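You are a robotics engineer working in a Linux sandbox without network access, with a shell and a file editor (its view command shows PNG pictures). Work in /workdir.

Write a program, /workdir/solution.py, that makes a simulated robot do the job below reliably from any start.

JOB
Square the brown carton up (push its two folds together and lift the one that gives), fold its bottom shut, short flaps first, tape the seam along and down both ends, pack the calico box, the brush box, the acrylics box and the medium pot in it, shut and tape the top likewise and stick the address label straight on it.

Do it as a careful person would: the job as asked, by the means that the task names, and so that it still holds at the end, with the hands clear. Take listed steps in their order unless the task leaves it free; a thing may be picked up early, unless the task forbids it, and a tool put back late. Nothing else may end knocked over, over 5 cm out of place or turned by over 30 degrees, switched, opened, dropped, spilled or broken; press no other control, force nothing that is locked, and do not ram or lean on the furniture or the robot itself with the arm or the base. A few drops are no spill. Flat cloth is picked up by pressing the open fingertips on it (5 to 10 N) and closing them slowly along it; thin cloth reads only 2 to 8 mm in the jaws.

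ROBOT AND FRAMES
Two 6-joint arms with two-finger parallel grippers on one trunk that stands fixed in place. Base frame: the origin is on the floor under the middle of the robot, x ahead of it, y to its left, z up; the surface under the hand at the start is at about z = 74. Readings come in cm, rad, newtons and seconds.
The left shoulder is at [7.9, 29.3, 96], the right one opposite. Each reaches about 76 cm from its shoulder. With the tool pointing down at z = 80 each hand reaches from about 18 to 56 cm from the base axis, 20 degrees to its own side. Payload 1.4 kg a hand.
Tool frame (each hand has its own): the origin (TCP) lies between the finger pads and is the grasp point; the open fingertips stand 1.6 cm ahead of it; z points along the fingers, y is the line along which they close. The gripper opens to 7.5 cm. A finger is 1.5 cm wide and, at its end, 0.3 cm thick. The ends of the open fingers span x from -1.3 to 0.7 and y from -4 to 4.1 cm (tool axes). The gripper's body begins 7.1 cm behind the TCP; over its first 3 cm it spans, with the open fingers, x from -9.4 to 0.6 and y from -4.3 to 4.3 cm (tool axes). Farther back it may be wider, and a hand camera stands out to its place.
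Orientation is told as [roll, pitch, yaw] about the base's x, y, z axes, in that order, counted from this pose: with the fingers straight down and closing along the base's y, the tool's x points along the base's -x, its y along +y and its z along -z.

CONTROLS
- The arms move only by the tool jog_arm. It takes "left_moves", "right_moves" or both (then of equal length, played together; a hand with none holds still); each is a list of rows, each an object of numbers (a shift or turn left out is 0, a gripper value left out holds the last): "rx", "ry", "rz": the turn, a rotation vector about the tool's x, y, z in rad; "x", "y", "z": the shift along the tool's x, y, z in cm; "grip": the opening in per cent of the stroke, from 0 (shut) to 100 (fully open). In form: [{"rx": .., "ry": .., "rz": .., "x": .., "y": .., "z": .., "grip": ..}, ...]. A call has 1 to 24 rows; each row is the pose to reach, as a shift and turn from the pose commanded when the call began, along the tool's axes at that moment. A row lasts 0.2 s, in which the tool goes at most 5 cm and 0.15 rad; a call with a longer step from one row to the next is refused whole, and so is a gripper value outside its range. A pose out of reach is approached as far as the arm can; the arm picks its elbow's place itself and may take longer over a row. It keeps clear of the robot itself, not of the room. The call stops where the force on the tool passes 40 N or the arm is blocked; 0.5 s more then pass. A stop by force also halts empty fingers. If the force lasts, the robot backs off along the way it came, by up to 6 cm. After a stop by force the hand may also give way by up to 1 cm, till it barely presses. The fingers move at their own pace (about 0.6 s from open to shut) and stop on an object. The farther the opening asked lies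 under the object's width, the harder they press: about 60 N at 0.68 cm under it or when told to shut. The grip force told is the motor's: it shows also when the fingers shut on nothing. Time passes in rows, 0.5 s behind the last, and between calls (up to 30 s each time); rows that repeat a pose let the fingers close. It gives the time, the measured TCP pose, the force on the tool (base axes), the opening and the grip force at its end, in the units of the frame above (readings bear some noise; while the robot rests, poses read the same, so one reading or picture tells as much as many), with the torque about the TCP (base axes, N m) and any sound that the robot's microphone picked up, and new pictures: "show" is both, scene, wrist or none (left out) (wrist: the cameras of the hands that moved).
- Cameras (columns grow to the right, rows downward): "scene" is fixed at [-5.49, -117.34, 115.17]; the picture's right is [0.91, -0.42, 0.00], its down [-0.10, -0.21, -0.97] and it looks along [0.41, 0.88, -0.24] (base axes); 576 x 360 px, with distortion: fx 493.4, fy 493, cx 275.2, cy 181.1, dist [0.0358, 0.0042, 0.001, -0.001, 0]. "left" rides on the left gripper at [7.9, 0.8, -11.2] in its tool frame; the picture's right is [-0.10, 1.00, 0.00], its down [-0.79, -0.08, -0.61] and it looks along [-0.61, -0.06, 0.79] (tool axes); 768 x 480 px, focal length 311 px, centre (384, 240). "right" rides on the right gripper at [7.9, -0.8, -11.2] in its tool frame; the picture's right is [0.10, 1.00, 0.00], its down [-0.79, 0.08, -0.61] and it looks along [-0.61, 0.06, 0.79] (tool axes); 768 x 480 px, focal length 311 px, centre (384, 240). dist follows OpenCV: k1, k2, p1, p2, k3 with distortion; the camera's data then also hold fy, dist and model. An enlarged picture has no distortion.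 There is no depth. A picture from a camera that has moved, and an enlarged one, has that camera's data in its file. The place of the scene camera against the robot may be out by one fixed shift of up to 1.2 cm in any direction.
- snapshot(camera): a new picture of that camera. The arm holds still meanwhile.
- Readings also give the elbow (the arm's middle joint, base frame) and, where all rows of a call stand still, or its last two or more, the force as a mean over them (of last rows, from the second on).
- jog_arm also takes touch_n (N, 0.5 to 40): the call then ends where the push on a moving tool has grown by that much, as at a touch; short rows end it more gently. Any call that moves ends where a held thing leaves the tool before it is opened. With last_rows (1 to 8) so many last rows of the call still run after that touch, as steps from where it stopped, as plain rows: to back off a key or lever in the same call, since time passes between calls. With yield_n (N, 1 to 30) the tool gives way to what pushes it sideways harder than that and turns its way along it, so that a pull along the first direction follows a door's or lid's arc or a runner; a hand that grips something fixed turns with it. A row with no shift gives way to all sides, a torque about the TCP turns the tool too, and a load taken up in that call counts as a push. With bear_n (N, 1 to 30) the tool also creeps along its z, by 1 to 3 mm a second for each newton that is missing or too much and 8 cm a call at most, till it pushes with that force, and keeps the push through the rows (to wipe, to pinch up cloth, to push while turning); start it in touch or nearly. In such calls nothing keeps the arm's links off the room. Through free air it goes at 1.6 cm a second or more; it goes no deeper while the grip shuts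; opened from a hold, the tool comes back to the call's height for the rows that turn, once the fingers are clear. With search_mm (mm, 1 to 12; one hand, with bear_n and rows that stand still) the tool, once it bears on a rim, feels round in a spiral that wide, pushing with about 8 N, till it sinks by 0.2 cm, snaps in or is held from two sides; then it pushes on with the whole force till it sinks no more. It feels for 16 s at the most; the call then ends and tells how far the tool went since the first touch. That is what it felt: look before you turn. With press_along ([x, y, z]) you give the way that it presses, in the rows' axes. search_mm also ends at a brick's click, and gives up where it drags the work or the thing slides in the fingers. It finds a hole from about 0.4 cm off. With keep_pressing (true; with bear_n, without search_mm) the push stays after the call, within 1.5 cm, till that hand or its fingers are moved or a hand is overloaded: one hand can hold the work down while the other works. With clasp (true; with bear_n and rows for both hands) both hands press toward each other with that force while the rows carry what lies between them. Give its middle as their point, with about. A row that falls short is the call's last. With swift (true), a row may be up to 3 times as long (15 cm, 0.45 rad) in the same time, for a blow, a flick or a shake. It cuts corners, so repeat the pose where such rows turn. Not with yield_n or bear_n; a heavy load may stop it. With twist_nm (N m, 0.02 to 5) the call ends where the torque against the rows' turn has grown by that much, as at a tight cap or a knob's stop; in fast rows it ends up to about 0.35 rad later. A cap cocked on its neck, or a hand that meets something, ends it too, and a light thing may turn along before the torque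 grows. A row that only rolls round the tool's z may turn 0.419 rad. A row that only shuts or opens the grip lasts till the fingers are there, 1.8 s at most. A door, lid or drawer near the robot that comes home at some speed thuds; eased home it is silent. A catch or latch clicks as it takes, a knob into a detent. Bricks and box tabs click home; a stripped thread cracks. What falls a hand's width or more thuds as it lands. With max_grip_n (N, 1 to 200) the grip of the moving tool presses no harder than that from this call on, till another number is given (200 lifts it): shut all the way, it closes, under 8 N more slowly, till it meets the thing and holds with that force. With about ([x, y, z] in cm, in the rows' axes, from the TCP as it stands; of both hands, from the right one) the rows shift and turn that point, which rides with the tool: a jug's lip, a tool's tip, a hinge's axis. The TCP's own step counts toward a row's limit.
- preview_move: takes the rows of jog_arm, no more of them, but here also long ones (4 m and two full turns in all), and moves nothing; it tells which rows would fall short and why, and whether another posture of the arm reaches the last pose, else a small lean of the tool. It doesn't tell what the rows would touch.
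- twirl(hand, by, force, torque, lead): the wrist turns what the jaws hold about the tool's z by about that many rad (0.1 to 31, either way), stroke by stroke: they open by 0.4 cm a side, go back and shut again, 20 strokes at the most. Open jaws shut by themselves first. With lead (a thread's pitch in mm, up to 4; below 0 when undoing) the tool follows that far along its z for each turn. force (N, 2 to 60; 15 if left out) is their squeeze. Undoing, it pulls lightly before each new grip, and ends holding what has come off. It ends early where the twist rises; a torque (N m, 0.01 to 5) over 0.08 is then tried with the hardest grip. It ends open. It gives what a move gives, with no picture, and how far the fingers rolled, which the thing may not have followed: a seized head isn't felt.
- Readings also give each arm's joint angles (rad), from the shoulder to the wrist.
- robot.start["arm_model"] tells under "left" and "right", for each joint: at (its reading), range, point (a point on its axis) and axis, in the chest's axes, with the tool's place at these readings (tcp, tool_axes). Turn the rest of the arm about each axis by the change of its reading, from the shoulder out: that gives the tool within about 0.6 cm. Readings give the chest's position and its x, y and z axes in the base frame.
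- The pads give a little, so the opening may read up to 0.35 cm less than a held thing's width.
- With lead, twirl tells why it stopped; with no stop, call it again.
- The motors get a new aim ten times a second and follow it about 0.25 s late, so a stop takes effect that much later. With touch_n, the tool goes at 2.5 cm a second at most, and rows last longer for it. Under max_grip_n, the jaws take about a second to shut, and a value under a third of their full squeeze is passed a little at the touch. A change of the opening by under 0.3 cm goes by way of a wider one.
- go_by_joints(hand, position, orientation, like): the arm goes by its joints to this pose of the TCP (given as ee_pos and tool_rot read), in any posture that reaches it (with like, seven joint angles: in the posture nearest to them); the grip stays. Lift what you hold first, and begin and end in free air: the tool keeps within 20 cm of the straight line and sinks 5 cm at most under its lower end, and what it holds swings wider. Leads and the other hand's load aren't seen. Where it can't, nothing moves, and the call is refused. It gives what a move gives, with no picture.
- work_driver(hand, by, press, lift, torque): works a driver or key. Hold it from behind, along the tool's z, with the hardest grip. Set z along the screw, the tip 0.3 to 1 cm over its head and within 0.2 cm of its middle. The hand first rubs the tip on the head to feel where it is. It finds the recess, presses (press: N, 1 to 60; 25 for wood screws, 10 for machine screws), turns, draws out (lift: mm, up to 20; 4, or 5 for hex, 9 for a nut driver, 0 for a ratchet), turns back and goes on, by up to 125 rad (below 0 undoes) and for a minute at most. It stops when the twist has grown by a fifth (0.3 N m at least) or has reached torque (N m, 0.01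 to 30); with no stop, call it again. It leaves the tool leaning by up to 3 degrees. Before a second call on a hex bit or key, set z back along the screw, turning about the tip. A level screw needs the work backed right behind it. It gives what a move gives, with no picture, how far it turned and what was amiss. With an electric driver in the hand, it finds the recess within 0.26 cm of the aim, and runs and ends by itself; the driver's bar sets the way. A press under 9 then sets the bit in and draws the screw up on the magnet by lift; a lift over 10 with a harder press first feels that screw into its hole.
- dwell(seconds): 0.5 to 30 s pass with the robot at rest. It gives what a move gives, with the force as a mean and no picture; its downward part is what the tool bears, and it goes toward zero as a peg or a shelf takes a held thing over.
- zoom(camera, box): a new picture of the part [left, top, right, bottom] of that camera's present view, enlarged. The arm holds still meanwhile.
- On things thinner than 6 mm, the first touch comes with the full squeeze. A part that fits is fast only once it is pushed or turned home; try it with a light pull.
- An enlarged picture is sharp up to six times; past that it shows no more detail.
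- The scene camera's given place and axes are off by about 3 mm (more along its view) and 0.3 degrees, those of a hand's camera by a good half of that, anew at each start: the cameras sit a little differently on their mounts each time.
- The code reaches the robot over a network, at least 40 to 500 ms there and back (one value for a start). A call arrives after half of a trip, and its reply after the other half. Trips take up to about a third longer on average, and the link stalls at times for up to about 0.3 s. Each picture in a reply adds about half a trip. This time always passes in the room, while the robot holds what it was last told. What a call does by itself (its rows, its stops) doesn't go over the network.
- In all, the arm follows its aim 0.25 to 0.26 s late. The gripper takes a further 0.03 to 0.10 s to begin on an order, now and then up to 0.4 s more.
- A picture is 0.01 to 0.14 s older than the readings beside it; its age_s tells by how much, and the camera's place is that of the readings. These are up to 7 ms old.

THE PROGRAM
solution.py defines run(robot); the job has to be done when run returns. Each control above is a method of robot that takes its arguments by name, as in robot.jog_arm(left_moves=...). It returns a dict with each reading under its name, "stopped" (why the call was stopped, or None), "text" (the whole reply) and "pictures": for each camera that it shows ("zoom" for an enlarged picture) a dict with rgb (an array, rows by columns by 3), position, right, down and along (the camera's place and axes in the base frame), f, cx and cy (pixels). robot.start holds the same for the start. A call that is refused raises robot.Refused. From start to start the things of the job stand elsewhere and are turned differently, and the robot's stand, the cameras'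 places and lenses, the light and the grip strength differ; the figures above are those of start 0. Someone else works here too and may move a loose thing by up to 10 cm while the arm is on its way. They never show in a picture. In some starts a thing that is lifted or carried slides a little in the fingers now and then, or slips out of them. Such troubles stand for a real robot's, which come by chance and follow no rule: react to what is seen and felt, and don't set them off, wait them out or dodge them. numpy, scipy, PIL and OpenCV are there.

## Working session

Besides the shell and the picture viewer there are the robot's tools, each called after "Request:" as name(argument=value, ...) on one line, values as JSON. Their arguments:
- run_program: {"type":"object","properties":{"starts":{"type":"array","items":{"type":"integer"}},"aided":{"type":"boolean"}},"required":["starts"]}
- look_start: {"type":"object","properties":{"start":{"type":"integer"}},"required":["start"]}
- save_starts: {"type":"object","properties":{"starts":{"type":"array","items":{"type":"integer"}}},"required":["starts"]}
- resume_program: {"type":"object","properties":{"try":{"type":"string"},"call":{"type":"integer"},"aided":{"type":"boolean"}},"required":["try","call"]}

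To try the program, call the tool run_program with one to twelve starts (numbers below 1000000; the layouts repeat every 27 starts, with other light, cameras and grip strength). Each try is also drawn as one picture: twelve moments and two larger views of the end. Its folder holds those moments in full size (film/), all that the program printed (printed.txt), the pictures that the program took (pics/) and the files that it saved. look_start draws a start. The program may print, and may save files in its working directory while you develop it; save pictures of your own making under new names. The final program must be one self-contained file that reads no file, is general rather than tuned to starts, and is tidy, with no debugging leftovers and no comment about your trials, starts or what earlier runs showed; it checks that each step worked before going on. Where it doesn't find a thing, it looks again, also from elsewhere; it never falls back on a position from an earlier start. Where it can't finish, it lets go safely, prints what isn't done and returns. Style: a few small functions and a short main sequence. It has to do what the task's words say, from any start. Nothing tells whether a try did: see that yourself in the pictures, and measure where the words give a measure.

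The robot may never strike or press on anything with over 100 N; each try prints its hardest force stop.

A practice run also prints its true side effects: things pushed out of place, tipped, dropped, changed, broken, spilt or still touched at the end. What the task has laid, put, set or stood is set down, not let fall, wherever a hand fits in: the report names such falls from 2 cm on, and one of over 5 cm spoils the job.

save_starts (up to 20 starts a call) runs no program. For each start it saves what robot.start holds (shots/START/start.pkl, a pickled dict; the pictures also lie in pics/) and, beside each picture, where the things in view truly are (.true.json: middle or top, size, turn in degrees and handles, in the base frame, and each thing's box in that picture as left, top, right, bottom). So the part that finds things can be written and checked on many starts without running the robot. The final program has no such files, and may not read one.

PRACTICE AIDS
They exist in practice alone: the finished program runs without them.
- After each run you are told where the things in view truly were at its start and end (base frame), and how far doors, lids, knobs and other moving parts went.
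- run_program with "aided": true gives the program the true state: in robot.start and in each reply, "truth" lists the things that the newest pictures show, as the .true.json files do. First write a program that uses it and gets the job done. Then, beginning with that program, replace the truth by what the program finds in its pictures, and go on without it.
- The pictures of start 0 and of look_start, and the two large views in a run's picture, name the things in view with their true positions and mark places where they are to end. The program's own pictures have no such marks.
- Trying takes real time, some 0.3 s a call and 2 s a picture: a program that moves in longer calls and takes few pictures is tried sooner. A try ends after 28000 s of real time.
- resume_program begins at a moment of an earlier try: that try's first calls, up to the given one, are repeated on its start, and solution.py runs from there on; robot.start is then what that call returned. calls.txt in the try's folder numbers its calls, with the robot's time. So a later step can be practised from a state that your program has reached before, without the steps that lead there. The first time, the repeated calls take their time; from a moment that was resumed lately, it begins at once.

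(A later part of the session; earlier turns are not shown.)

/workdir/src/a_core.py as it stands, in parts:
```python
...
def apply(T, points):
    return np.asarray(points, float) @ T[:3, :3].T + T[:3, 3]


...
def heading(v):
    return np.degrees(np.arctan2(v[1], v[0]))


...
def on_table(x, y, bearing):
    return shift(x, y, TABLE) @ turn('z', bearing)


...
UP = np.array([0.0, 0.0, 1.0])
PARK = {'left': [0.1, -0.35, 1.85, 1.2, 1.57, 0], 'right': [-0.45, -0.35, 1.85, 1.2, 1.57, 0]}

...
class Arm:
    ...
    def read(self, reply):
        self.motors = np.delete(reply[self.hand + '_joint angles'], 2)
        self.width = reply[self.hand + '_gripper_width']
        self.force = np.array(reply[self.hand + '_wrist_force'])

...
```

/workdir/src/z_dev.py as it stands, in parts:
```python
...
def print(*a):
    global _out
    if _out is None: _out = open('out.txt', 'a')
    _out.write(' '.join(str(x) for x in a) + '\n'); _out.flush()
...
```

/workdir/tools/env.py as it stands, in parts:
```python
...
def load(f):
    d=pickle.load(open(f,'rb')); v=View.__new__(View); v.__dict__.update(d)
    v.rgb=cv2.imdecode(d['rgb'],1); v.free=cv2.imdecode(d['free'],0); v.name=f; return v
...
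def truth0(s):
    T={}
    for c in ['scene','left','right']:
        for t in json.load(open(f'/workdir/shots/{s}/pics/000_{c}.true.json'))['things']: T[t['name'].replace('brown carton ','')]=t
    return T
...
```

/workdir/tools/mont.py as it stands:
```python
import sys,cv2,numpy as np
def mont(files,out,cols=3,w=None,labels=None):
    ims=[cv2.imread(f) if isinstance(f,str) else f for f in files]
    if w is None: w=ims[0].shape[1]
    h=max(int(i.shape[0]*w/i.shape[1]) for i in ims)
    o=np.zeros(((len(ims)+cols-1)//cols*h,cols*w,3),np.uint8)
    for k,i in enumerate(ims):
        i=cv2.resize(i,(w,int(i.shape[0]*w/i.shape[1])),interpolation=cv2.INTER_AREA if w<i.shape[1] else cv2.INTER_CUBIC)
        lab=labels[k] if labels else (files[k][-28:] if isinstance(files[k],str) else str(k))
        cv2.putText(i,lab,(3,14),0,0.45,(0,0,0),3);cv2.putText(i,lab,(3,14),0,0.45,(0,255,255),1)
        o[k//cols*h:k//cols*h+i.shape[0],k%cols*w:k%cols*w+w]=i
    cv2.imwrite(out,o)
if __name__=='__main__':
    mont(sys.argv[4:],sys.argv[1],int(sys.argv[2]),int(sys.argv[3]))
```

```bash
cd /workdir && python3 - <<'EOF'
exec(open('/workdir/tools/env.py').read())
for s in range(27):
    T=truth0(s); t=T.get('red tape gun'); c=T['brown carton']
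    if not t:
        for f in glob.glob(f'runs/*_start{s}/ck_cal.pkl'): t=pickle.load(open(f,'rb'))['truth'].get('red tape gun') or t
    o=f"{s} carton {c['centre'][:2]} {c['yaw']} label {T.get('address label',{}).get('centre')}"
    if t:
        p=apply(on_table(*t['centre'][:2],t['yaw']),[-9,-1.7,0])[:2]-[6,-30]; o+=f" gun {t['centre'][:2]} {t['yaw']} r {np.linalg.norm(p):.0f} rel {t['yaw']-heading(p):.0f}"
    print(o)
EOF
head -c 1500 tools/t_plan.py
```

```text
0 carton [52.0, -15.9] -97.0 label [61.5, 11.3, 81.5] gun [66.1, -48.5] 3.0 r 55 rel 25
1 carton [52.3, -15.9] -78.0 label [45.8, 15.9, 81.5] gun [59.7, -54.4] 16.0 r 54 rel 48
2 carton [46.9, -5.2] -77.0 label [48.4, 24.1, 81.5]
# offline: Bench from saved survey views; plan the room
exec(open('/workdir/tools/env.py').read())
import time
ims=[]
for d in sorted(glob.glob('runs/059_*')):
    V,T=survey_views(d); ck=pickle.load(open(d+'/ck_cal.pkl','rb'))
    class R: start=ck['start']
    rig=Rig(R); survey=lambda r:V
    for h in HANDS: rig.arms[h].__dict__.update(ck['arms'][h])
    Bench.locate=lambda s,t:print('locate',t.name)
    t0=time.process_time(); b=Bench(rig); o=d[14:]+f' {time.process_time()-t0:.1f}s '
    k=3; im=cv2.resize(cv2.cvtColor(b.bare.T[::-1,::-1]*100+155,8),None,fx=k,fy=k,interpolation=0)
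    def dr(th,c,v=None):
        for s in th.bulk():
            P=apply(on_table(*(th.values[:3] if v is None else v)),s); cv2.polylines(im,[cv2.convexHull((np.c_[59.5-P[:,1],99.5-P[:,0]]*k).astype(np.int32))],True,c,1)
    for th in b.things: dr(th,(0,0,0))
    def carry(bench,th,places):
        global o
        t0=time.process_time(); arm,g,p=bench.plan(th,places()); th.values=p; dr(th,(0,0,255)); o+=f'{th.name[:3]} {arm.hand} {g[0,3]:.0f} lean {np.degrees(np.arccos(-g[2,2])):.0f} {time.process_time()-t0:.1f}s; '
    try:
        f,s=make_room(b); dr(b.carton,(255,0,0),f); dr(Thing('',[],[block((-11.3,11.3),(-7.8,7.8),(0,1))]),(0,160,0),s); print(o,f,s)
    except Unfinished as e: print(o,e)
    ims.append(im)
mont(ims,'tmp/a.png',4)Traceback (most recent call last):
  File "<stdin>", line 3, in <module>
KeyError: 'brown carton'
```

```bash
cd /workdir && python3 - <<'EOF'
exec(open('/workdir/tools/env.py').read())
for s in range(27):
    T=truth0(s)
    for f in glob.glob(f'runs/*_start{s}/ck_cal.pkl'): T={**pickle.load(open(f,'rb'))['truth'],**T}
    t=T.get('red tape gun'); c=T.get('brown carton',dict(centre=[0,0],yaw=0))
    o=f"{s} carton {c['centre'][:2]} {c['yaw']} label {T.get('address label',{}).get('centre',[])[:2]}"
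    if t:
        p=apply(on_table(*t['centre'][:2],t['yaw']),[-9,-1.7,0])[:2]-[6,-30]; o+=f" gun {t['centre'][:2]} {t['yaw']} r {np.linalg.norm(p):.0f} rel {t['yaw']-heading(p):.0f}"
    print(o)
EOF
```

```text
0 carton [52.0, -15.9] -97.0 label [61.5, 11.3] gun [66.1, -48.5] 3.0 r 55 rel 25
1 carton [52.3, -15.9] -78.0 label [45.8, 15.9] gun [59.7, -54.4] 16.0 r 54 rel 48
2 carton [46.9, -5.2] -77.0 label [48.4, 24.1]
3 carton [0, 0] 0 label [55.5, 13.6]
4 carton [51.8, -21.8] -84.0 label [61.1, 2.8] gun [68.7, -63.1] 12.0 r 65 rel 46
5 carton [48.1, -15.1] -98.0 label [55.2, 11.0]
6 carton [54.5, -20.2] -84.0 label [58.1, 16.0] gun [72.3, -55.5] 18.0 r 65 rel 45
7 carton [50.8, -22.6] -79.0 label [59.9, 8.4]
8 carton [50.2, -14.5] -93.0 label [56.5, 12.6]
9 carton [53.7, -18.7] -81.0 label [59.9, 12.6]
10 carton [49.7, -22.2] -78.0 label [60.4, 4.8] gun [70.9, -60.9] 31.0 r 69 rel 64
11 carton [50.7, -22.5] -79.0 label [52.4, 11.5]
12 carton [47.9, -5.0] -74.0 label [56.1, 21.8]
13 carton [49.5, -22.4] -78.0 label [58.7, 9.2]
14 carton [49.8, -10.3] -69.0 label [53.5, 16.1] gun [64.7, -54.4] 38.0 r 61 rel 69
15 carton [48.3, -6.8] -78.0 label [57.5, 22.1]
16 carton [47.9, -12.0] -74.0 label [53.3, 22.9]
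17 carton [54.6, -19.2] -100.0 label [55.4, 9.8] gun [69.8, -54.1] 20.0 r 63 rel 47
18 carton [51.6, -11.8] -82.0 label [59.9, 23.5]
19 carton [35.5, -20.7] -131.0 label [65.8, -2.6] gun [20.9, -52.3] -24.0 r 21 rel 49
20 carton [0, 0] 0 label [59.6, 4.1]
21 carton [55.7, -25.7] -101.0 label [58.5, 6.9] gun [67.0, -60.3] 14.0 r 63 rel 47
22 carton [47.9, -12.0] -74.0 label [56.1, 14.8]
23 carton [44.6, -17.0] -91.0 label [52.0, 16.0]
24 carton [53.8, -16.2] -85.0 label [54.6, 11.4]
25 carton [48.7, -12.6] -87.0 label [53.1, 14.5]
26 carton [48.0, -17.3] -54.0 label [55.4, 9.8] gun [61.0, -54.7] 15.0 r 55 rel 47
```

```bash
cd /workdir && sed -i "s/PARK = {'left': \[0.1, -0.35, 1.85, 1.2, 1.57, 0\]/PARK = {'left': [-0.3, -0.5, 1.85, 1.2, 1.57, 0]/" src/a_core.py && ./go cal
```

```text
07:05:27
```

Request:
run_program(starts=[2,3,5,7,8,9,11,13,15,18,20,23], aided=true)

```text
start 2: the program ran to its end; ended at 30 s after 21 calls; force stops 0; side effects: none; picture: runs/073_start2/film.png
truly, at the start (base frame, cm): brown carton middle [46.9, -5.2, 74.2], turned -77.0 degrees; calico box middle [37.0, 10.6, 75.8], turned 12.0 degrees; brown carton inside top [42.8, -6.1, 81.8], turned -77.0 degrees; brush box middle [33.8, 16.9, 75.0], turned 14.0 degrees; acrylics box middle [24.0, 24.3, 75.7], turned -137.0 degrees; medium pot middle [39.2, 31.8, 75.9], turned 147.0 degrees; address label middle [48.4, 24.1, 81.5], turned -55.0 degrees; label feeder middle [51.5, 26.2, 77.7], turned -55.0 degrees; brown carton left bottom flap middle [38.0, -3.6, 74.8], turned to 0.0 degrees (shut 90.0, open 0.0); brown carton front bottom flap middle [38.4, -7.1, 74.2], turned to 0.0 degrees (shut 90.0, open 0.0); brown carton back bottom flap middle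 [41.8, -21.7, 75.1], turned to 0.0 degrees (shut 90.0, open 0.0); brown carton left wall middle [46.1, -1.8, 74.8], turned to 2.0 degrees (shut 90.0, open 0.0); brown carton right bottom flap middle [42.9, -25.1, 74.4], turned to -0.0 degrees (shut 90.0, open 0.0); brown carton left top flap middle [54.1, 0.1, 74.8], turned to 0.0 degrees (shut 90.0, open 0.0); brown carton back wall middle [50.2, -19.8, 75.1], turned to 178.0 degrees (shut 90.0, open 0.0); brown carton right wall middle [51.0, -23.2, 74.4], turned to 2.0 degrees (shut 90.0, open 0.0)
truly, at the end (base frame, cm): brown carton middle [46.9, -5.2, 74.2], turned -77.0 degrees; calico box middle [37.0, 10.6, 75.8], turned 12.0 degrees; brown carton inside top [42.8, -6.1, 81.8], turned -77.0 degrees; brush box middle [33.8, 16.9, 75.0], turned 14.0 degrees; acrylics box middle [24.0, 24.3, 75.7], turned -137.0 degrees; red tape gun middle [59.2, -49.6, 76.9], turned 37.0 degrees; brown carton left bottom flap middle [38.0, -3.6, 74.8], turned to 0.0 degrees (shut 90.0, open 0.0); brown carton left wall middle [46.1, -1.8, 74.8], turned to 2.0 degrees (shut 90.0, open 0.0); brown carton front bottom flap middle [38.4, -7.1, 74.2], turned to 0.0 degrees (shut 90.0, open 0.0); brown carton left top flap middle [54.1, 0.1, 74.8], turned to 0.0 degrees (shut 90.0, open 0.0); brown carton front top flap middle [55.3, -3.3, 74.2], turned to 0.0 degrees (shut 90.0, open 0.0); label feeder middle [51.5, 26.2, 77.7], turned -55.0 degrees; brown carton back bottom flap middle [41.8, -21.7, 75.1], turned to 0.0 degrees (shut 90.0, open 0.0); brown carton right bottom flap middle [42.9, -25.1, 74.4], turned to -0.0 degrees (shut 90.0, open 0.0); brown carton back wall middle [50.2, -19.8, 75.1], turned to 178.0 degrees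 (shut 90.0, open 0.0); brown carton right wall middle [51.0, -23.2, 74.4], turned to 2.0 degrees (shut 90.0, open 0.0)
truly, parts that move: brown carton left bottom flap turns from 90 (shut) to 0 (open) degrees: 0 at the start, 0 to 0 on the way, 0 at the end; brown carton front bottom flap turns from 90 (shut) to 0 (open) degrees: 0 at the start, 0 to 0 on the way, 0 at the end; brown carton back bottom flap turns from 90 (shut) to 0 (open) degrees: 0 at the start, 0 to 0 on the way, 0 at the end; brown carton left wall turns from 90 (shut) to 0 (open) degrees: 2 at the start, 2 to 2 on the way, 2 at the end; brown carton right bottom flap turns from 90 (shut) to 0 (open) degrees: -0 at the start, -0 to -0 on the way, -0 at the end; brown carton left top flap turns from 90 (shut) to 0 (open) degrees: 0 at the start, 0 to 0 on the way, 0 at the end; brown carton back wall turns from 90 (shut) to 0 (open) degrees: 178 at the start, 178 to 178 on the way, 178 at the end; brown carton right wall turns from 90 (shut) to 0 (open) degrees: 2 at the start, 2 to 2 on the way, 2 at the end

start 3: the program ran to its end; ended at 29 s after 21 calls; force stops 0; side effects: none; picture: runs/073_start3/film.png
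truly, at the start (base frame, cm): calico box middle [36.6, 0.4, 75.8], turned 16.0 degrees; brown carton inside top [41.7, -12.3, 81.8], turned -77.0 degrees; brush box middle [35.1, 10.4, 75.0], turned 3.0 degrees; acrylics box middle [31.1, 26.1, 75.7], turned 119.0 degrees; medium pot middle [45.2, 18.5, 75.9], turned -107.0 degrees; address label middle [55.5, 13.6, 81.5], turned -74.0 degrees; used flat brush middle [18.0, 54.1, 84.6], turned -45.0 degrees; used filbert brush middle [18.2, 55.3, 83.6], turned -45.0 degrees; used round brush middle [17.0, 53.8, 84.1], turned -45.0 degrees; brown carton front bottom flap middle [37.4, -13.3, 74.2], turned to 0.0 degrees (shut 90.0, open 0.0); brown carton left bottom flap middle [37.0, -9.8, 74.8], turned to 0.0 degrees (shut 90.0, open 0.0); brown brush pot middle [16.3, 55.9, 80.2], turned -45.0 degrees; brown carton back bottom flap middle [40.7, -27.9, 75.1], turned to 0.0 degrees (shut 90.0, open 0.0); brown carton left wall middle [45.1, -8.0, 74.8], turned to 2.0 degrees (shut 90.0, open 0.0); brown carton back wall middle [49.1, -26.0, 75.1], turned to 178.0 degrees (shut 90.0, open 0.0); brown carton right bottom flap middle [41.9, -31.3, 74.4], turned to -0.0 degrees (shut 90.0, open 0.0)
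truly, at the end (base frame, cm): calico box middle [36.6, 0.4, 75.8], turned 16.0 degrees; brown carton inside top [41.7, -12.3, 81.8], turned -77.0 degrees; brush box middle [35.1, 10.4, 75.0], turned 3.0 degrees; acrylics box middle [31.1, 26.1, 75.7], turned 119.0 degrees; medium pot middle [45.2, 18.5, 75.9], turned -107.0 degrees; address label middle [55.5, 13.6, 81.5], turned -74.0 degrees; red tape gun middle [58.6, -52.8, 76.9], turned 18.0 degrees; brown carton left bottom flap middle [37.0, -9.8, 74.8], turned to 0.0 degrees (shut 90.0, open 0.0); brown carton left wall middle [45.1, -8.0, 74.8], turned to 2.0 degrees (shut 90.0, open 0.0); brown carton front bottom flap middle [37.4, -13.3, 74.2], turned to 0.0 degrees (shut 90.0, open 0.0); brown carton left top flap middle [53.1, -6.2, 74.8], turned to 0.0 degrees (shut 90.0, open 0.0); label feeder middle [59.2, 14.6, 77.7], turned -74.0 degrees; brown carton right bottom flap middle [41.9, -31.3, 74.4], turned to -0.0 degrees (shut 90.0, open 0.0); brown carton right wall middle [49.9, -29.5, 74.4], turned to 2.0 degrees (shut 90.0, open 0.0); brown carton front top flap middle [54.3, -9.5, 74.2], turned to 0.0 degrees (shut 90.0, open 0.0); brown carton back bottom flap middle [40.7, -27.9, 75.1], turned to 0.0 degrees (shut 90.0, open 0.0)
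truly, parts that move: brown carton front bottom flap turns from 90 (shut) to 0 (open) degrees: 0 at the start, 0 to 0 on the way, 0 at the end; brown carton left bottom flap turns from 90 (shut) to 0 (open) degrees: 0 at the start, 0 to 0 on the way, 0 at the end; brown carton back bottom flap turns from 90 (shut) to 0 (open) degrees: 0 at the start, 0 to 0 on the way, 0 at the end; brown carton left wall turns from 90 (shut) to 0 (open) degrees: 2 at the start, 2 to 2 on the way, 2 at the end; brown carton back wall turns from 90 (shut) to 0 (open) degrees: 178 at the start, 178 to 178 on the way, 178 at the end; brown carton right bottom flap turns from 90 (shut) to 0 (open) degrees: -0 at the start, -0 to -0 on the way, -0 at the end; brown carton left top flap turns from 90 (shut) to 0 (open) degrees: 0 at the start, 0 to 0 on the way, 0 at the end; brown carton front top flap turns from 90 (shut) to 0 (open) degrees: 0 at the start, 0 to 0 on the way, 0 at the end

start 5: the program ran to its end; ended at 36 s after 21 calls; force stops 0; side effects: none; picture: runs/073_start5/film.png
truly, at the start (base frame, cm): brown carton middle [48.1, -15.1, 74.2], turned -98.0 degrees; calico box middle [38.9, 2.8, 75.8], turned 17.0 degrees; brown carton inside top [44.0, -14.4, 81.8], turned -98.0 degrees; brush box middle [35.1, 10.3, 75.0], turned 32.0 degrees; acrylics box middle [24.5, 15.7, 75.7], turned 147.0 degrees; medium pot middle [43.8, 19.9, 75.9], turned 64.0 degrees; address label middle [55.2, 11.0, 81.5], turned -77.0 degrees; used flat brush middle [18.0, 54.1, 84.6], turned -45.0 degrees; used round brush middle [17.0, 53.8, 84.1], turned -45.0 degrees; used filbert brush middle [18.2, 55.3, 83.6], turned -45.0 degrees; brown brush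 pot middle [16.3, 55.9, 80.2], turned -45.0 degrees; brown carton front bottom flap middle [39.6, -13.8, 74.2], turned to 0.0 degrees (shut 90.0, open 0.0); brown carton left bottom flap middle [40.5, -10.4, 74.8], turned to 0.0 degrees (shut 90.0, open 0.0); brown carton back bottom flap middle [37.4, -28.6, 75.1], turned to 0.0 degrees (shut 90.0, open 0.0); brown carton left wall middle [48.6, -11.6, 74.8], turned to 2.0 degrees (shut 90.0, open 0.0); brown carton right bottom flap middle [37.3, -32.2, 74.4], turned to -0.0 degrees (shut 90.0, open 0.0)
truly, at the end (base frame, cm): brown carton middle [48.1, -15.1, 74.2], turned -98.0 degrees; calico box middle [38.9, 2.8, 75.8], turned 17.0 degrees; brown carton inside top [44.0, -14.4, 81.8], turned -98.0 degrees; brush box middle [35.1, 10.3, 75.0], turned 32.0 degrees; acrylics box middle [24.5, 15.7, 75.7], turned 147.0 degrees; medium pot middle [43.8, 19.9, 75.9], turned 64.0 degrees; address label middle [55.2, 11.0, 81.5], turned -77.0 degrees; red tape gun middle [59.4, -54.0, 76.9], turned 11.0 degrees; brown carton left bottom flap middle [40.5, -10.4, 74.8], turned to 0.0 degrees (shut 90.0, open 0.0); brown carton right top flap middle [53.6, -34.6, 74.4], turned to -0.0 degrees (shut 90.0, open 0.0); brown carton right wall middle [45.4, -33.4, 74.4], turned to 2.0 degrees (shut 90.0, open 0.0); brown carton back top flap middle [54.5, -31.2, 75.1], turned to 0.0 degrees (shut 90.0, open 0.0); label feeder middle [58.9, 11.9, 77.7], turned -77.0 degrees; brown carton front bottom flap middle [39.6, -13.8, 74.2], turned to 0.0 degrees (shut 90.0, open 0.0); brown carton left wall middle [48.6, -11.6, 74.8], turned to 2.0 degrees (shut 90.0, open 0.0); brown carton back wall middle [45.9, -29.9, 75.1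], turned to 178.0 degrees (shut 90.0, open 0.0)
truly, parts that move: brown carton front bottom flap turns from 90 (shut) to 0 (open) degrees: 0 at the start, 0 to 0 on the way, 0 at the end; brown carton left bottom flap turns from 90 (shut) to 0 (open) degrees: 0 at the start, 0 to 0 on the way, 0 at the end; brown carton back bottom flap turns from 90 (shut) to 0 (open) degrees: 0 at the start, 0 to 0 on the way, 0 at the end; brown carton left wall turns from 90 (shut) to 0 (open) degrees: 2 at the start, 2 to 2 on the way, 2 at the end; brown carton right bottom flap turns from 90 (shut) to 0 (open) degrees: -0 at the start, -0 to -0 on the way, -0 at the end; brown carton left top flap turns from 90 (shut) to 0 (open) degrees: 0 at the start, 0 to 0 on the way, 0 at the end; brown carton back wall turns from 90 (shut) to 0 (open) degrees: 178 at the start, 178 to 178 on the way, 178 at the end; brown carton front top flap turns from 90 (shut) to 0 (open) degrees: 0 at the start, 0 to 0 on the way, 0 at the end

start 7: the program ran to its end; ended at 28 s after 21 calls; force stops 0; side effects: none; picture: runs/073_start7/film.png
truly, at the start (base frame, cm): brown carton middle [50.8, -22.6, 74.2], turned -79.0 degrees; calico box middle [43.7, -3.3, 75.8], turned 31.0 degrees; brown carton inside top [46.6, -23.4, 81.8], turned -79.0 degrees; brush box middle [35.1, 4.4, 75.0], turned 37.0 degrees; acrylics box middle [34.3, 23.1, 75.7], turned -121.0 degrees; medium pot middle [54.6, 20.7, 75.9], turned -112.0 degrees; address label middle [59.9, 8.4, 81.5], turned -77.0 degrees; used flat brush middle [21.6, 50.6, 84.6], turned -45.0 degrees; used round brush middle [20.6, 50.2, 84.1], turned -45.0 degrees; used filbert brush middle [21.7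, 51.8, 83.6], turned -45.0 degrees; brown carton left bottom flap middle [42.0, -20.7, 74.8], turned to 0.0 degrees (shut 90.0, open 0.0); brown carton front bottom flap middle [42.3, -24.2, 74.2], turned to 0.0 degrees (shut 90.0, open 0.0); brown brush pot middle [19.8, 52.3, 80.2], turned -45.0 degrees; brown carton left wall middle [50.1, -19.1, 74.8], turned to 2.0 degrees (shut 90.0, open 0.0); brown carton back bottom flap middle [45.2, -38.9, 75.1], turned to 0.0 degrees (shut 90.0, open 0.0); brown carton left top flap middle [58.2, -17.5, 74.8], turned to 0.0 degrees (shut 90.0, open 0.0)
truly, at the end (base frame, cm): brown carton middle [50.8, -22.6, 74.2], turned -79.0 degrees; calico box middle [43.7, -3.3, 75.8], turned 31.0 degrees; brown carton inside top [46.6, -23.4, 81.8], turned -79.0 degrees; brush box middle [35.1, 4.4, 75.0], turned 37.0 degrees; acrylics box middle [34.3, 23.1, 75.7], turned -121.0 degrees; medium pot middle [54.6, 20.7, 75.9], turned -112.0 degrees; address label middle [59.9, 8.4, 81.5], turned -77.0 degrees; brown carton right bottom flap middle [46.3, -42.3, 74.4], turned to -0.0 degrees (shut 90.0, open 0.0); brown carton right wall middle [54.4, -40.7, 74.4], turned to 2.0 degrees (shut 90.0, open 0.0); brown carton back bottom flap middle [45.2, -38.9, 75.1], turned to 0.0 degrees (shut 90.0, open 0.0); brown carton back wall middle [53.7, -37.3, 75.1], turned to 178.0 degrees (shut 90.0, open 0.0); red tape gun middle [66.0, -56.6, 76.9], turned 7.0 degrees; brown carton right top flap middle [62.5, -39.1, 74.4], turned to -0.0 degrees (shut 90.0, open 0.0); brown carton back top flap middle [62.2, -35.6, 75.1], turned to 0.0 degrees (shut 90.0, open 0.0); label feeder middle [63.6, 9.2, 77.7], turned -77.0 degrees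; brown carton left bottom flap middle [42.0, -20.7, 74.8], turned to 0.0 degrees (shut 90.0, open 0.0)
truly, parts that move: brown carton left bottom flap turns from 90 (shut) to 0 (open) degrees: 0 at the start, 0 to 0 on the way, 0 at the end; brown carton front bottom flap turns from 90 (shut) to 0 (open) degrees: 0 at the start, 0 to 0 on the way, 0 at the end; brown carton left wall turns from 90 (shut) to 0 (open) degrees: 2 at the start, 2 to 2 on the way, 2 at the end; brown carton back bottom flap turns from 90 (shut) to 0 (open) degrees: 0 at the start, 0 to 0 on the way, 0 at the end; brown carton left top flap turns from 90 (shut) to 0 (open) degrees: 0 at the start, 0 to 0 on the way, 0 at the end; brown carton front top flap turns from 90 (shut) to 0 (open) degrees: 0 at the start, 0 to 0 on the way, 0 at the end; brown carton right bottom flap turns from 90 (shut) to 0 (open) degrees: -0 at the start, -0 to -0 on the way, -0 at the end; brown carton back wall turns from 90 (shut) to 0 (open) degrees: 178 at the start, 178 to 178 on the way, 178 at the end

start 8: the program ran to its end; ended at 29 s after 21 calls; force stops 0; side effects: none; picture: runs/073_start8/film.png
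truly, at the start (base frame, cm): brown carton middle [50.2, -14.5, 74.2], turned -93.0 degrees; calico box middle [34.5, 3.0, 75.8], turned 13.0 degrees; brown carton inside top [46.0, -14.3, 81.8], turned -93.0 degrees; brush box middle [32.8, 8.3, 75.0], turned 10.0 degrees; acrylics box middle [43.3, 19.8, 75.7], turned -145.0 degrees; medium pot middle [30.6, 24.4, 75.9], turned 175.0 degrees; address label middle [56.5, 12.6, 81.5], turned -82.0 degrees; brown carton left bottom flap middle [42.1, -10.6, 74.8], turned to 0.0 degrees (shut 90.0, open 0.0); brown carton front bottom flap middle [41.5, -14.1, 74.2], turned to 0.0 degrees (shut 90.0, open 0.0); brown carton back bottom flap middle [40.8, -29.0, 75.1], turned to 0.0 degrees (shut 90.0, open 0.0); brown carton left wall middle [50.3, -11.0, 74.8], turned to 2.0 degrees (shut 90.0, open 0.0); brown carton right bottom flap middle [41.0, -32.5, 74.4], turned to -0.0 degrees (shut 90.0, open 0.0); brown carton back wall middle [49.4, -29.5, 75.1], turned to 178.0 degrees (shut 90.0, open 0.0); brown carton right wall middle [49.2, -33.0, 74.4], turned to 2.0 degrees (shut 90.0, open 0.0); brown carton left top flap middle [58.6, -11.4, 74.8], turned to 0.0 degrees (shut 90.0, open 0.0); label feeder middle [60.3, 13.1, 77.7], turned -82.0 degrees
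truly, at the end (base frame, cm): brown carton middle [50.2, -14.5, 74.2], turned -93.0 degrees; calico box middle [34.5, 3.0, 75.8], turned 13.0 degrees; brown carton inside top [46.0, -14.3, 81.8], turned -93.0 degrees; brush box middle [32.8, 8.3, 75.0], turned 10.0 degrees; acrylics box middle [43.3, 19.8, 75.7], turned -145.0 degrees; medium pot middle [30.6, 24.4, 75.9], turned 175.0 degrees; address label middle [56.5, 12.6, 81.5], turned -82.0 degrees; red tape gun middle [63.9, -52.8, 76.9], turned 22.0 degrees; brown carton left bottom flap middle [42.1, -10.6, 74.8], turned to 0.0 degrees (shut 90.0, open 0.0); brown carton front bottom flap middle [41.5, -14.1, 74.2], turned to 0.0 degrees (shut 90.0, open 0.0); brown carton right wall middle [49.2, -33.0, 74.4], turned to 2.0 degrees (shut 90.0, open 0.0); brown carton left wall middle [50.3, -11.0, 74.8], turned to 2.0 degrees (shut 90.0, open 0.0); brown carton right top flap middle [57.4, -33.4, 74.4], turned to -0.0 degrees (shut 90.0, open 0.0); brown carton right bottom flap middle [41.0, -32.5, 74.4], turned to -0.0 degrees (shut 90.0, open 0.0); brown carton back wall middle [49.4, -29.5, 75.1], turned to 178.0 degrees (shut 90.0, open 0.0); label feeder middle [60.3, 13.1, 77.7], turned -82.0 degrees
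truly, parts that move: brown carton left bottom flap turns from 90 (shut) to 0 (open) degrees: 0 at the start, 0 to 0 on the way, 0 at the end; brown carton front bottom flap turns from 90 (shut) to 0 (open) degrees: 0 at the start, 0 to 0 on the way, 0 at the end; brown carton back bottom flap turns from 90 (shut) to 0 (open) degrees: 0 at the start, 0 to 0 on the way, 0 at the end; brown carton left wall turns from 90 (shut) to 0 (open) degrees: 2 at the start, 2 to 2 on the way, 2 at the end; brown carton right bottom flap turns from 90 (shut) to 0 (open) degrees: -0 at the start, -0 to -0 on the way, -0 at the end; brown carton back wall turns from 90 (shut) to 0 (open) degrees: 178 at the start, 178 to 178 on the way, 178 at the end; brown carton right wall turns from 90 (shut) to 0 (open) degrees: 2 at the start, 2 to 2 on the way, 2 at the end; brown carton left top flap turns from 90 (shut) to 0 (open) degrees: 0 at the start, 0 to 0 on the way, 0 at the end

start 9: the program ran to its end; ended at 31 s after 21 calls; force stops 0; side effects: none; picture: runs/073_start9/film.png
truly, at the start (base frame, cm): brown carton middle [53.7, -18.7, 74.2], turned -81.0 degrees; calico box middle [45.6, 1.4, 75.8], turned 11.0 degrees; brown carton inside top [49.6, -19.3, 81.8], turned -81.0 degrees; brush box middle [38.0, 6.0, 75.0], turned 41.0 degrees; acrylics box middle [32.2, 22.7, 75.7], turned 101.0 degrees; medium pot middle [51.5, 18.0, 75.9], turned 67.0 degrees; address label middle [59.9, 12.6, 81.5], turned -102.0 degrees; used round brush middle [24.1, 53.8, 84.1], turned -45.0 degrees; used flat brush middle [25.1, 54.1, 84.6], turned -45.0 degrees; used filbert brush middle [25.2, 55.3, 83.6], turned -45.0 degrees; brown brush pot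 middle [23.3, 55.9, 80.2], turned -45.0 degrees; brown carton left bottom flap middle [45.0, -16.5, 74.8], turned to 0.0 degrees (shut 90.0, open 0.0); brown carton front bottom flap middle [45.2, -20.1, 74.2], turned to 0.0 degrees (shut 90.0, open 0.0); brown carton left wall middle [53.2, -15.2, 74.8], turned to 2.0 degrees (shut 90.0, open 0.0); brown carton back bottom flap middle [47.7, -34.8, 75.1], turned to 0.0 degrees (shut 90.0, open 0.0); brown carton right bottom flap middle [48.6, -38.3, 74.4], turned to -0.0 degrees (shut 90.0, open 0.0)
truly, at the end (base frame, cm): brown carton middle [53.7, -18.7, 74.2], turned -81.0 degrees; calico box middle [45.6, 1.4, 75.8], turned 11.0 degrees; brown carton inside top [49.6, -19.3, 81.8], turned -81.0 degrees; brush box middle [38.0, 6.0, 75.0], turned 41.0 degrees; acrylics box middle [32.2, 22.7, 75.7], turned 101.0 degrees; medium pot middle [51.5, 18.0, 75.9], turned 67.0 degrees; address label middle [59.9, 12.6, 81.5], turned -102.0 degrees; red tape gun middle [65.5, -56.1, 76.9], turned 25.0 degrees; brown carton right bottom flap middle [48.6, -38.3, 74.4], turned to -0.0 degrees (shut 90.0, open 0.0); brown carton back bottom flap middle [47.7, -34.8, 75.1], turned to 0.0 degrees (shut 90.0, open 0.0); brown carton right wall middle [56.7, -36.9, 74.4], turned to 2.0 degrees (shut 90.0, open 0.0); brown carton back wall middle [56.2, -33.4, 75.1], turned to 178.0 degrees (shut 90.0, open 0.0); label feeder middle [63.6, 11.9, 77.7], turned -102.0 degrees; brown carton right top flap middle [64.9, -35.6, 74.4], turned to -0.0 degrees (shut 90.0, open 0.0); brown carton left bottom flap middle [45.0, -16.5, 74.8], turned to 0.0 degrees (shut 90.0, open 0.0); brown carton back top flap middle [64.7, -32.0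, 75.1], turned to 0.0 degrees (shut 90.0, open 0.0)
truly, parts that move: brown carton left bottom flap turns from 90 (shut) to 0 (open) degrees: 0 at the start, 0 to 0 on the way, 0 at the end; brown carton front bottom flap turns from 90 (shut) to 0 (open) degrees: 0 at the start, 0 to 0 on the way, 0 at the end; brown carton left wall turns from 90 (shut) to 0 (open) degrees: 2 at the start, 2 to 2 on the way, 2 at the end; brown carton back bottom flap turns from 90 (shut) to 0 (open) degrees: 0 at the start, 0 to 0 on the way, 0 at the end; brown carton right bottom flap turns from 90 (shut) to 0 (open) degrees: -0 at the start, -0 to -0 on the way, -0 at the end; brown carton left top flap turns from 90 (shut) to 0 (open) degrees: 0 at the start, 0 to 0 on the way, 0 at the end; brown carton front top flap turns from 90 (shut) to 0 (open) degrees: 0 at the start, 0 to 0 on the way, 0 at the end; brown carton back wall turns from 90 (shut) to 0 (open) degrees: 178 at the start, 178 to 178 on the way, 178 at the end

start 11: the program ran to its end; ended at 31 s after 21 calls; force stops 0; side effects: none; picture: runs/073_start11/film.png
truly, at the start (base frame, cm): brown carton middle [50.7, -22.5, 74.2], turned -79.0 degrees; calico box middle [44.0, 0.2, 75.8], turned 7.0 degrees; brown carton inside top [46.6, -23.3, 81.8], turned -79.0 degrees; brush box middle [36.0, -4.7, 75.0], turned -5.0 degrees; acrylics box middle [30.9, 10.3, 75.7], turned 40.0 degrees; medium pot middle [29.9, 20.7, 75.9], turned -139.0 degrees; address label middle [52.4, 11.5, 81.5], turned -50.0 degrees; brown carton left bottom flap middle [42.0, -20.6, 74.8], turned to 0.0 degrees (shut 90.0, open 0.0); brown carton front bottom flap middle [42.3, -24.2,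 74.2], turned to 0.0 degrees (shut 90.0, open 0.0); brown carton left wall middle [50.1, -19.1, 74.8], turned to 2.0 degrees (shut 90.0, open 0.0); brown carton back bottom flap middle [45.1, -38.9, 75.1], turned to 0.0 degrees (shut 90.0, open 0.0); label feeder middle [55.3, 14.0, 77.7], turned -50.0 degrees; brown carton right bottom flap middle [46.2, -42.2, 74.4], turned to -0.0 degrees (shut 90.0, open 0.0); brown carton back wall middle [53.6, -37.2, 75.1], turned to 178.0 degrees (shut 90.0, open 0.0); brown carton left top flap middle [58.2, -17.5, 74.8], turned to 0.0 degrees (shut 90.0, open 0.0); brown carton front top flap middle [59.2, -20.9, 74.2], turned to 0.0 degrees (shut 90.0, open 0.0)
truly, at the end (base frame, cm): brown carton middle [50.7, -22.5, 74.2], turned -79.0 degrees; calico box middle [44.0, 0.2, 75.8], turned 7.0 degrees; brown carton inside top [46.6, -23.3, 81.8], turned -79.0 degrees; brush box middle [36.0, -4.7, 75.0], turned -5.0 degrees; acrylics box middle [30.9, 10.3, 75.7], turned 40.0 degrees; medium pot middle [29.9, 20.7, 75.9], turned -139.0 degrees; address label middle [52.4, 11.5, 81.5], turned -50.0 degrees; brown carton right bottom flap middle [46.2, -42.2, 74.4], turned to -0.0 degrees (shut 90.0, open 0.0); brown carton right wall middle [54.3, -40.7, 74.4], turned to 2.0 degrees (shut 90.0, open 0.0); brown carton back bottom flap middle [45.1, -38.9, 75.1], turned to 0.0 degrees (shut 90.0, open 0.0); brown carton back wall middle [53.6, -37.2, 75.1], turned to 178.0 degrees (shut 90.0, open 0.0); red tape gun middle [66.0, -57.8, 76.9], turned 27.0 degrees; label feeder middle [55.3, 14.0, 77.7], turned -50.0 degrees; brown carton right top flap middle [62.4, -39.1, 74.4], turned to -0.0 degrees (shut 90.0,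 open 0.0); brown carton back top flap middle [62.1, -35.6, 75.1], turned to 0.0 degrees (shut 90.0, open 0.0); brown carton left bottom flap middle [42.0, -20.6, 74.8], turned to 0.0 degrees (shut 90.0, open 0.0)
truly, parts that move: brown carton left bottom flap turns from 90 (shut) to 0 (open) degrees: 0 at the start, 0 to 0 on the way, 0 at the end; brown carton front bottom flap turns from 90 (shut) to 0 (open) degrees: 0 at the start, 0 to 0 on the way, 0 at the end; brown carton left wall turns from 90 (shut) to 0 (open) degrees: 2 at the start, 2 to 2 on the way, 2 at the end; brown carton back bottom flap turns from 90 (shut) to 0 (open) degrees: 0 at the start, 0 to 0 on the way, 0 at the end; brown carton right bottom flap turns from 90 (shut) to 0 (open) degrees: -0 at the start, -0 to -0 on the way, -0 at the end; brown carton back wall turns from 90 (shut) to 0 (open) degrees: 178 at the start, 178 to 178 on the way, 178 at the end; brown carton left top flap turns from 90 (shut) to 0 (open) degrees: 0 at the start, 0 to 0 on the way, 0 at the end; brown carton front top flap turns from 90 (shut) to 0 (open) degrees: 0 at the start, 0 to 0 on the way, 0 at the end

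start 13: the program ran to its end; ended at 28 s after 21 calls; force stops 0; side effects: none; picture: runs/073_start13/film.png
truly, at the start (base frame, cm): brown carton middle [49.5, -22.4, 74.2], turned -78.0 degrees; calico box middle [43.4, -2.2, 75.8], turned 30.0 degrees; brown carton inside top [45.4, -23.3, 81.8], turned -78.0 degrees; brush box middle [39.3, 4.8, 75.0], turned 29.0 degrees; acrylics box middle [28.0, 14.3, 75.7], turned 6.0 degrees; medium pot middle [35.9, 23.1, 75.9], turned -129.0 degrees; address label middle [58.7, 9.2, 81.5], turned -65.0 degrees; brown carton left bottom flap middle [40.7, -20.6, 74.8], turned to 0.0 degrees (shut 90.0, open 0.0); brown carton front bottom flap middle [41.1, -24.2, 74.2], turned to 0.0 degrees (shut 90.0, open 0.0); brown carton left wall middle [48.8, -19.0, 74.8], turned to 2.0 degrees (shut 90.0, open 0.0); brown carton back bottom flap middle [44.1, -38.8, 75.1], turned to 0.0 degrees (shut 90.0, open 0.0); brown carton left top flap middle [56.9, -17.3, 74.8], turned to 0.0 degrees (shut 90.0, open 0.0); brown carton front top flap middle [58.0, -20.7, 74.2], turned to 0.0 degrees (shut 90.0, open 0.0); brown carton back wall middle [52.5, -37.1, 75.1], turned to 178.0 degrees (shut 90.0, open 0.0); brown carton right bottom flap middle [45.1, -42.2, 74.4], turned to -0.0 degrees (shut 90.0, open 0.0); label feeder middle [62.1, 10.8, 77.7], turned -65.0 degrees
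truly, at the end (base frame, cm): brown carton middle [49.5, -22.4, 74.2], turned -78.0 degrees; calico box middle [43.4, -2.2, 75.8], turned 30.0 degrees; brown carton inside top [45.4, -23.3, 81.8], turned -78.0 degrees; brush box middle [39.3, 4.8, 75.0], turned 29.0 degrees; acrylics box middle [28.0, 14.3, 75.7], turned 6.0 degrees; medium pot middle [35.9, 23.1, 75.9], turned -129.0 degrees; address label middle [58.7, 9.2, 81.5], turned -65.0 degrees; brown carton right bottom flap middle [45.1, -42.2, 74.4], turned to -0.0 degrees (shut 90.0, open 0.0); brown carton right wall middle [53.2, -40.6, 74.4], turned to 2.0 degrees (shut 90.0, open 0.0); red tape gun middle [62.8, -60.4, 76.9], turned 29.0 degrees; brown carton back bottom flap middle [44.1, -38.8, 75.1], turned to 0.0 degrees (shut 90.0, open 0.0); brown carton back wall middle [52.5, -37.1, 75.1], turned to 178.0 degrees (shut 90.0, open 0.0); brown carton right top flap middle [61.3, -38.9, 74.4], turned to -0.0 degrees (shut 90.0, open 0.0); brown carton back top flap middle [61.0, -35.4, 75.1], turned to 0.0 degrees (shut 90.0, open 0.0); label feeder middle [62.1, 10.8, 77.7], turned -65.0 degrees; brown carton left bottom flap middle [40.7, -20.6, 74.8], turned to 0.0 degrees (shut 90.0, open 0.0)
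truly, parts that move: brown carton left bottom flap turns from 90 (shut) to 0 (open) degrees: 0 at the start, 0 to 0 on the way, 0 at the end; brown carton front bottom flap turns from 90 (shut) to 0 (open) degrees: 0 at the start, 0 to 0 on the way, 0 at the end; brown carton left wall turns from 90 (shut) to 0 (open) degrees: 2 at the start, 2 to 2 on the way, 2 at the end; brown carton back bottom flap turns from 90 (shut) to 0 (open) degrees: 0 at the start, 0 to 0 on the way, 0 at the end; brown carton left top flap turns from 90 (shut) to 0 (open) degrees: 0 at the start, 0 to 0 on the way, 0 at the end; brown carton front top flap turns from 90 (shut) to 0 (open) degrees: 0 at the start, 0 to 0 on the way, 0 at the end; brown carton back wall turns from 90 (shut) to 0 (open) degrees: 178 at the start, 178 to 178 on the way, 178 at the end; brown carton right bottom flap turns from 90 (shut) to 0 (open) degrees: -0 at the start, -0 to -0 on the way, -0 at the end

start 15: the program ran to its end; ended at 28 s after 21 calls; force stops 0; side effects: none; picture: runs/073_start15/film.png
truly, at the start (base frame, cm): brown carton middle [48.3, -6.8, 74.2], turned -78.0 degrees; calico box middle [36.6, 11.3, 75.8], turned 3.0 degrees; brown carton inside top [44.2, -7.7, 81.8], turned -78.0 degrees; brush box middle [36.8, 19.6, 75.0], turned 37.0 degrees; acrylics box middle [28.2, 30.4, 75.7], turned 1.0 degrees; medium pot middle [50.7, 33.6, 75.9], turned -124.0 degrees; address label middle [57.5, 22.1, 81.5], turned -77.0 degrees; brown carton left bottom flap middle [39.5, -5.1, 74.8], turned to 0.0 degrees (shut 90.0, open 0.0); brown carton front bottom flap middle [39.9, -8.6, 74.2], turned to 0.0 degrees (shut 90.0, open 0.0); brown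 carton left wall middle [47.6, -3.4, 74.8], turned to 2.0 degrees (shut 90.0, open 0.0); brown carton back bottom flap middle [43.0, -23.3, 75.1], turned to 0.0 degrees (shut 90.0, open 0.0); brown carton right bottom flap middle [44.1, -26.6, 74.4], turned to -0.0 degrees (shut 90.0, open 0.0); brown carton back wall middle [51.4, -21.5, 75.1], turned to 178.0 degrees (shut 90.0, open 0.0); brown carton left top flap middle [55.6, -1.7, 74.8], turned to 0.0 degrees (shut 90.0, open 0.0); brown carton front top flap middle [56.8, -5.0, 74.2], turned to 0.0 degrees (shut 90.0, open 0.0); label feeder middle [61.2, 23.0, 77.7], turned -77.0 degrees
truly, at the end (base frame, cm): brown carton middle [48.3, -6.8, 74.2], turned -78.0 degrees; calico box middle [36.6, 11.3, 75.8], turned 3.0 degrees; brown carton inside top [44.2, -7.7, 81.8], turned -78.0 degrees; brush box middle [36.8, 19.6, 75.0], turned 37.0 degrees; acrylics box middle [28.2, 30.4, 75.7], turned 1.0 degrees; medium pot middle [50.7, 33.6, 75.9], turned -124.0 degrees; address label middle [57.5, 22.1, 81.5], turned -77.0 degrees; brown carton left bottom flap middle [39.5, -5.1, 74.8], turned to 0.0 degrees (shut 90.0, open 0.0); brown carton left wall middle [47.6, -3.4, 74.8], turned to 2.0 degrees (shut 90.0, open 0.0); brown carton front bottom flap middle [39.9, -8.6, 74.2], turned to 0.0 degrees (shut 90.0, open 0.0); red tape gun middle [63.9, -41.0, 76.9], turned 32.0 degrees; brown carton left top flap middle [55.6, -1.7, 74.8], turned to 0.0 degrees (shut 90.0, open 0.0); brown carton front top flap middle [56.8, -5.0, 74.2], turned to 0.0 degrees (shut 90.0, open 0.0); brown carton right bottom flap middle [44.1, -26.6, 74.4], turned to -0.0 degrees (shut 90.0, open 0.0); brown carton right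 wall middle [52.1, -24.9, 74.4], turned to 2.0 degrees (shut 90.0, open 0.0); label feeder middle [61.2, 23.0, 77.7], turned -77.0 degrees
truly, parts that move: brown carton left bottom flap turns from 90 (shut) to 0 (open) degrees: 0 at the start, 0 to 0 on the way, 0 at the end; brown carton front bottom flap turns from 90 (shut) to 0 (open) degrees: 0 at the start, 0 to 0 on the way, 0 at the end; brown carton left wall turns from 90 (shut) to 0 (open) degrees: 2 at the start, 2 to 2 on the way, 2 at the end; brown carton back bottom flap turns from 90 (shut) to 0 (open) degrees: 0 at the start, 0 to 0 on the way, 0 at the end; brown carton right bottom flap turns from 90 (shut) to 0 (open) degrees: -0 at the start, -0 to -0 on the way, -0 at the end; brown carton back wall turns from 90 (shut) to 0 (open) degrees: 178 at the start, 178 to 178 on the way, 178 at the end; brown carton left top flap turns from 90 (shut) to 0 (open) degrees: 0 at the start, 0 to 0 on the way, 0 at the end; brown carton front top flap turns from 90 (shut) to 0 (open) degrees: 0 at the start, 0 to 0 on the way, 0 at the end

start 18: the program ran to its end; ended at 32 s after 21 calls; force stops 0; side effects: none; picture: runs/073_start18/film.png
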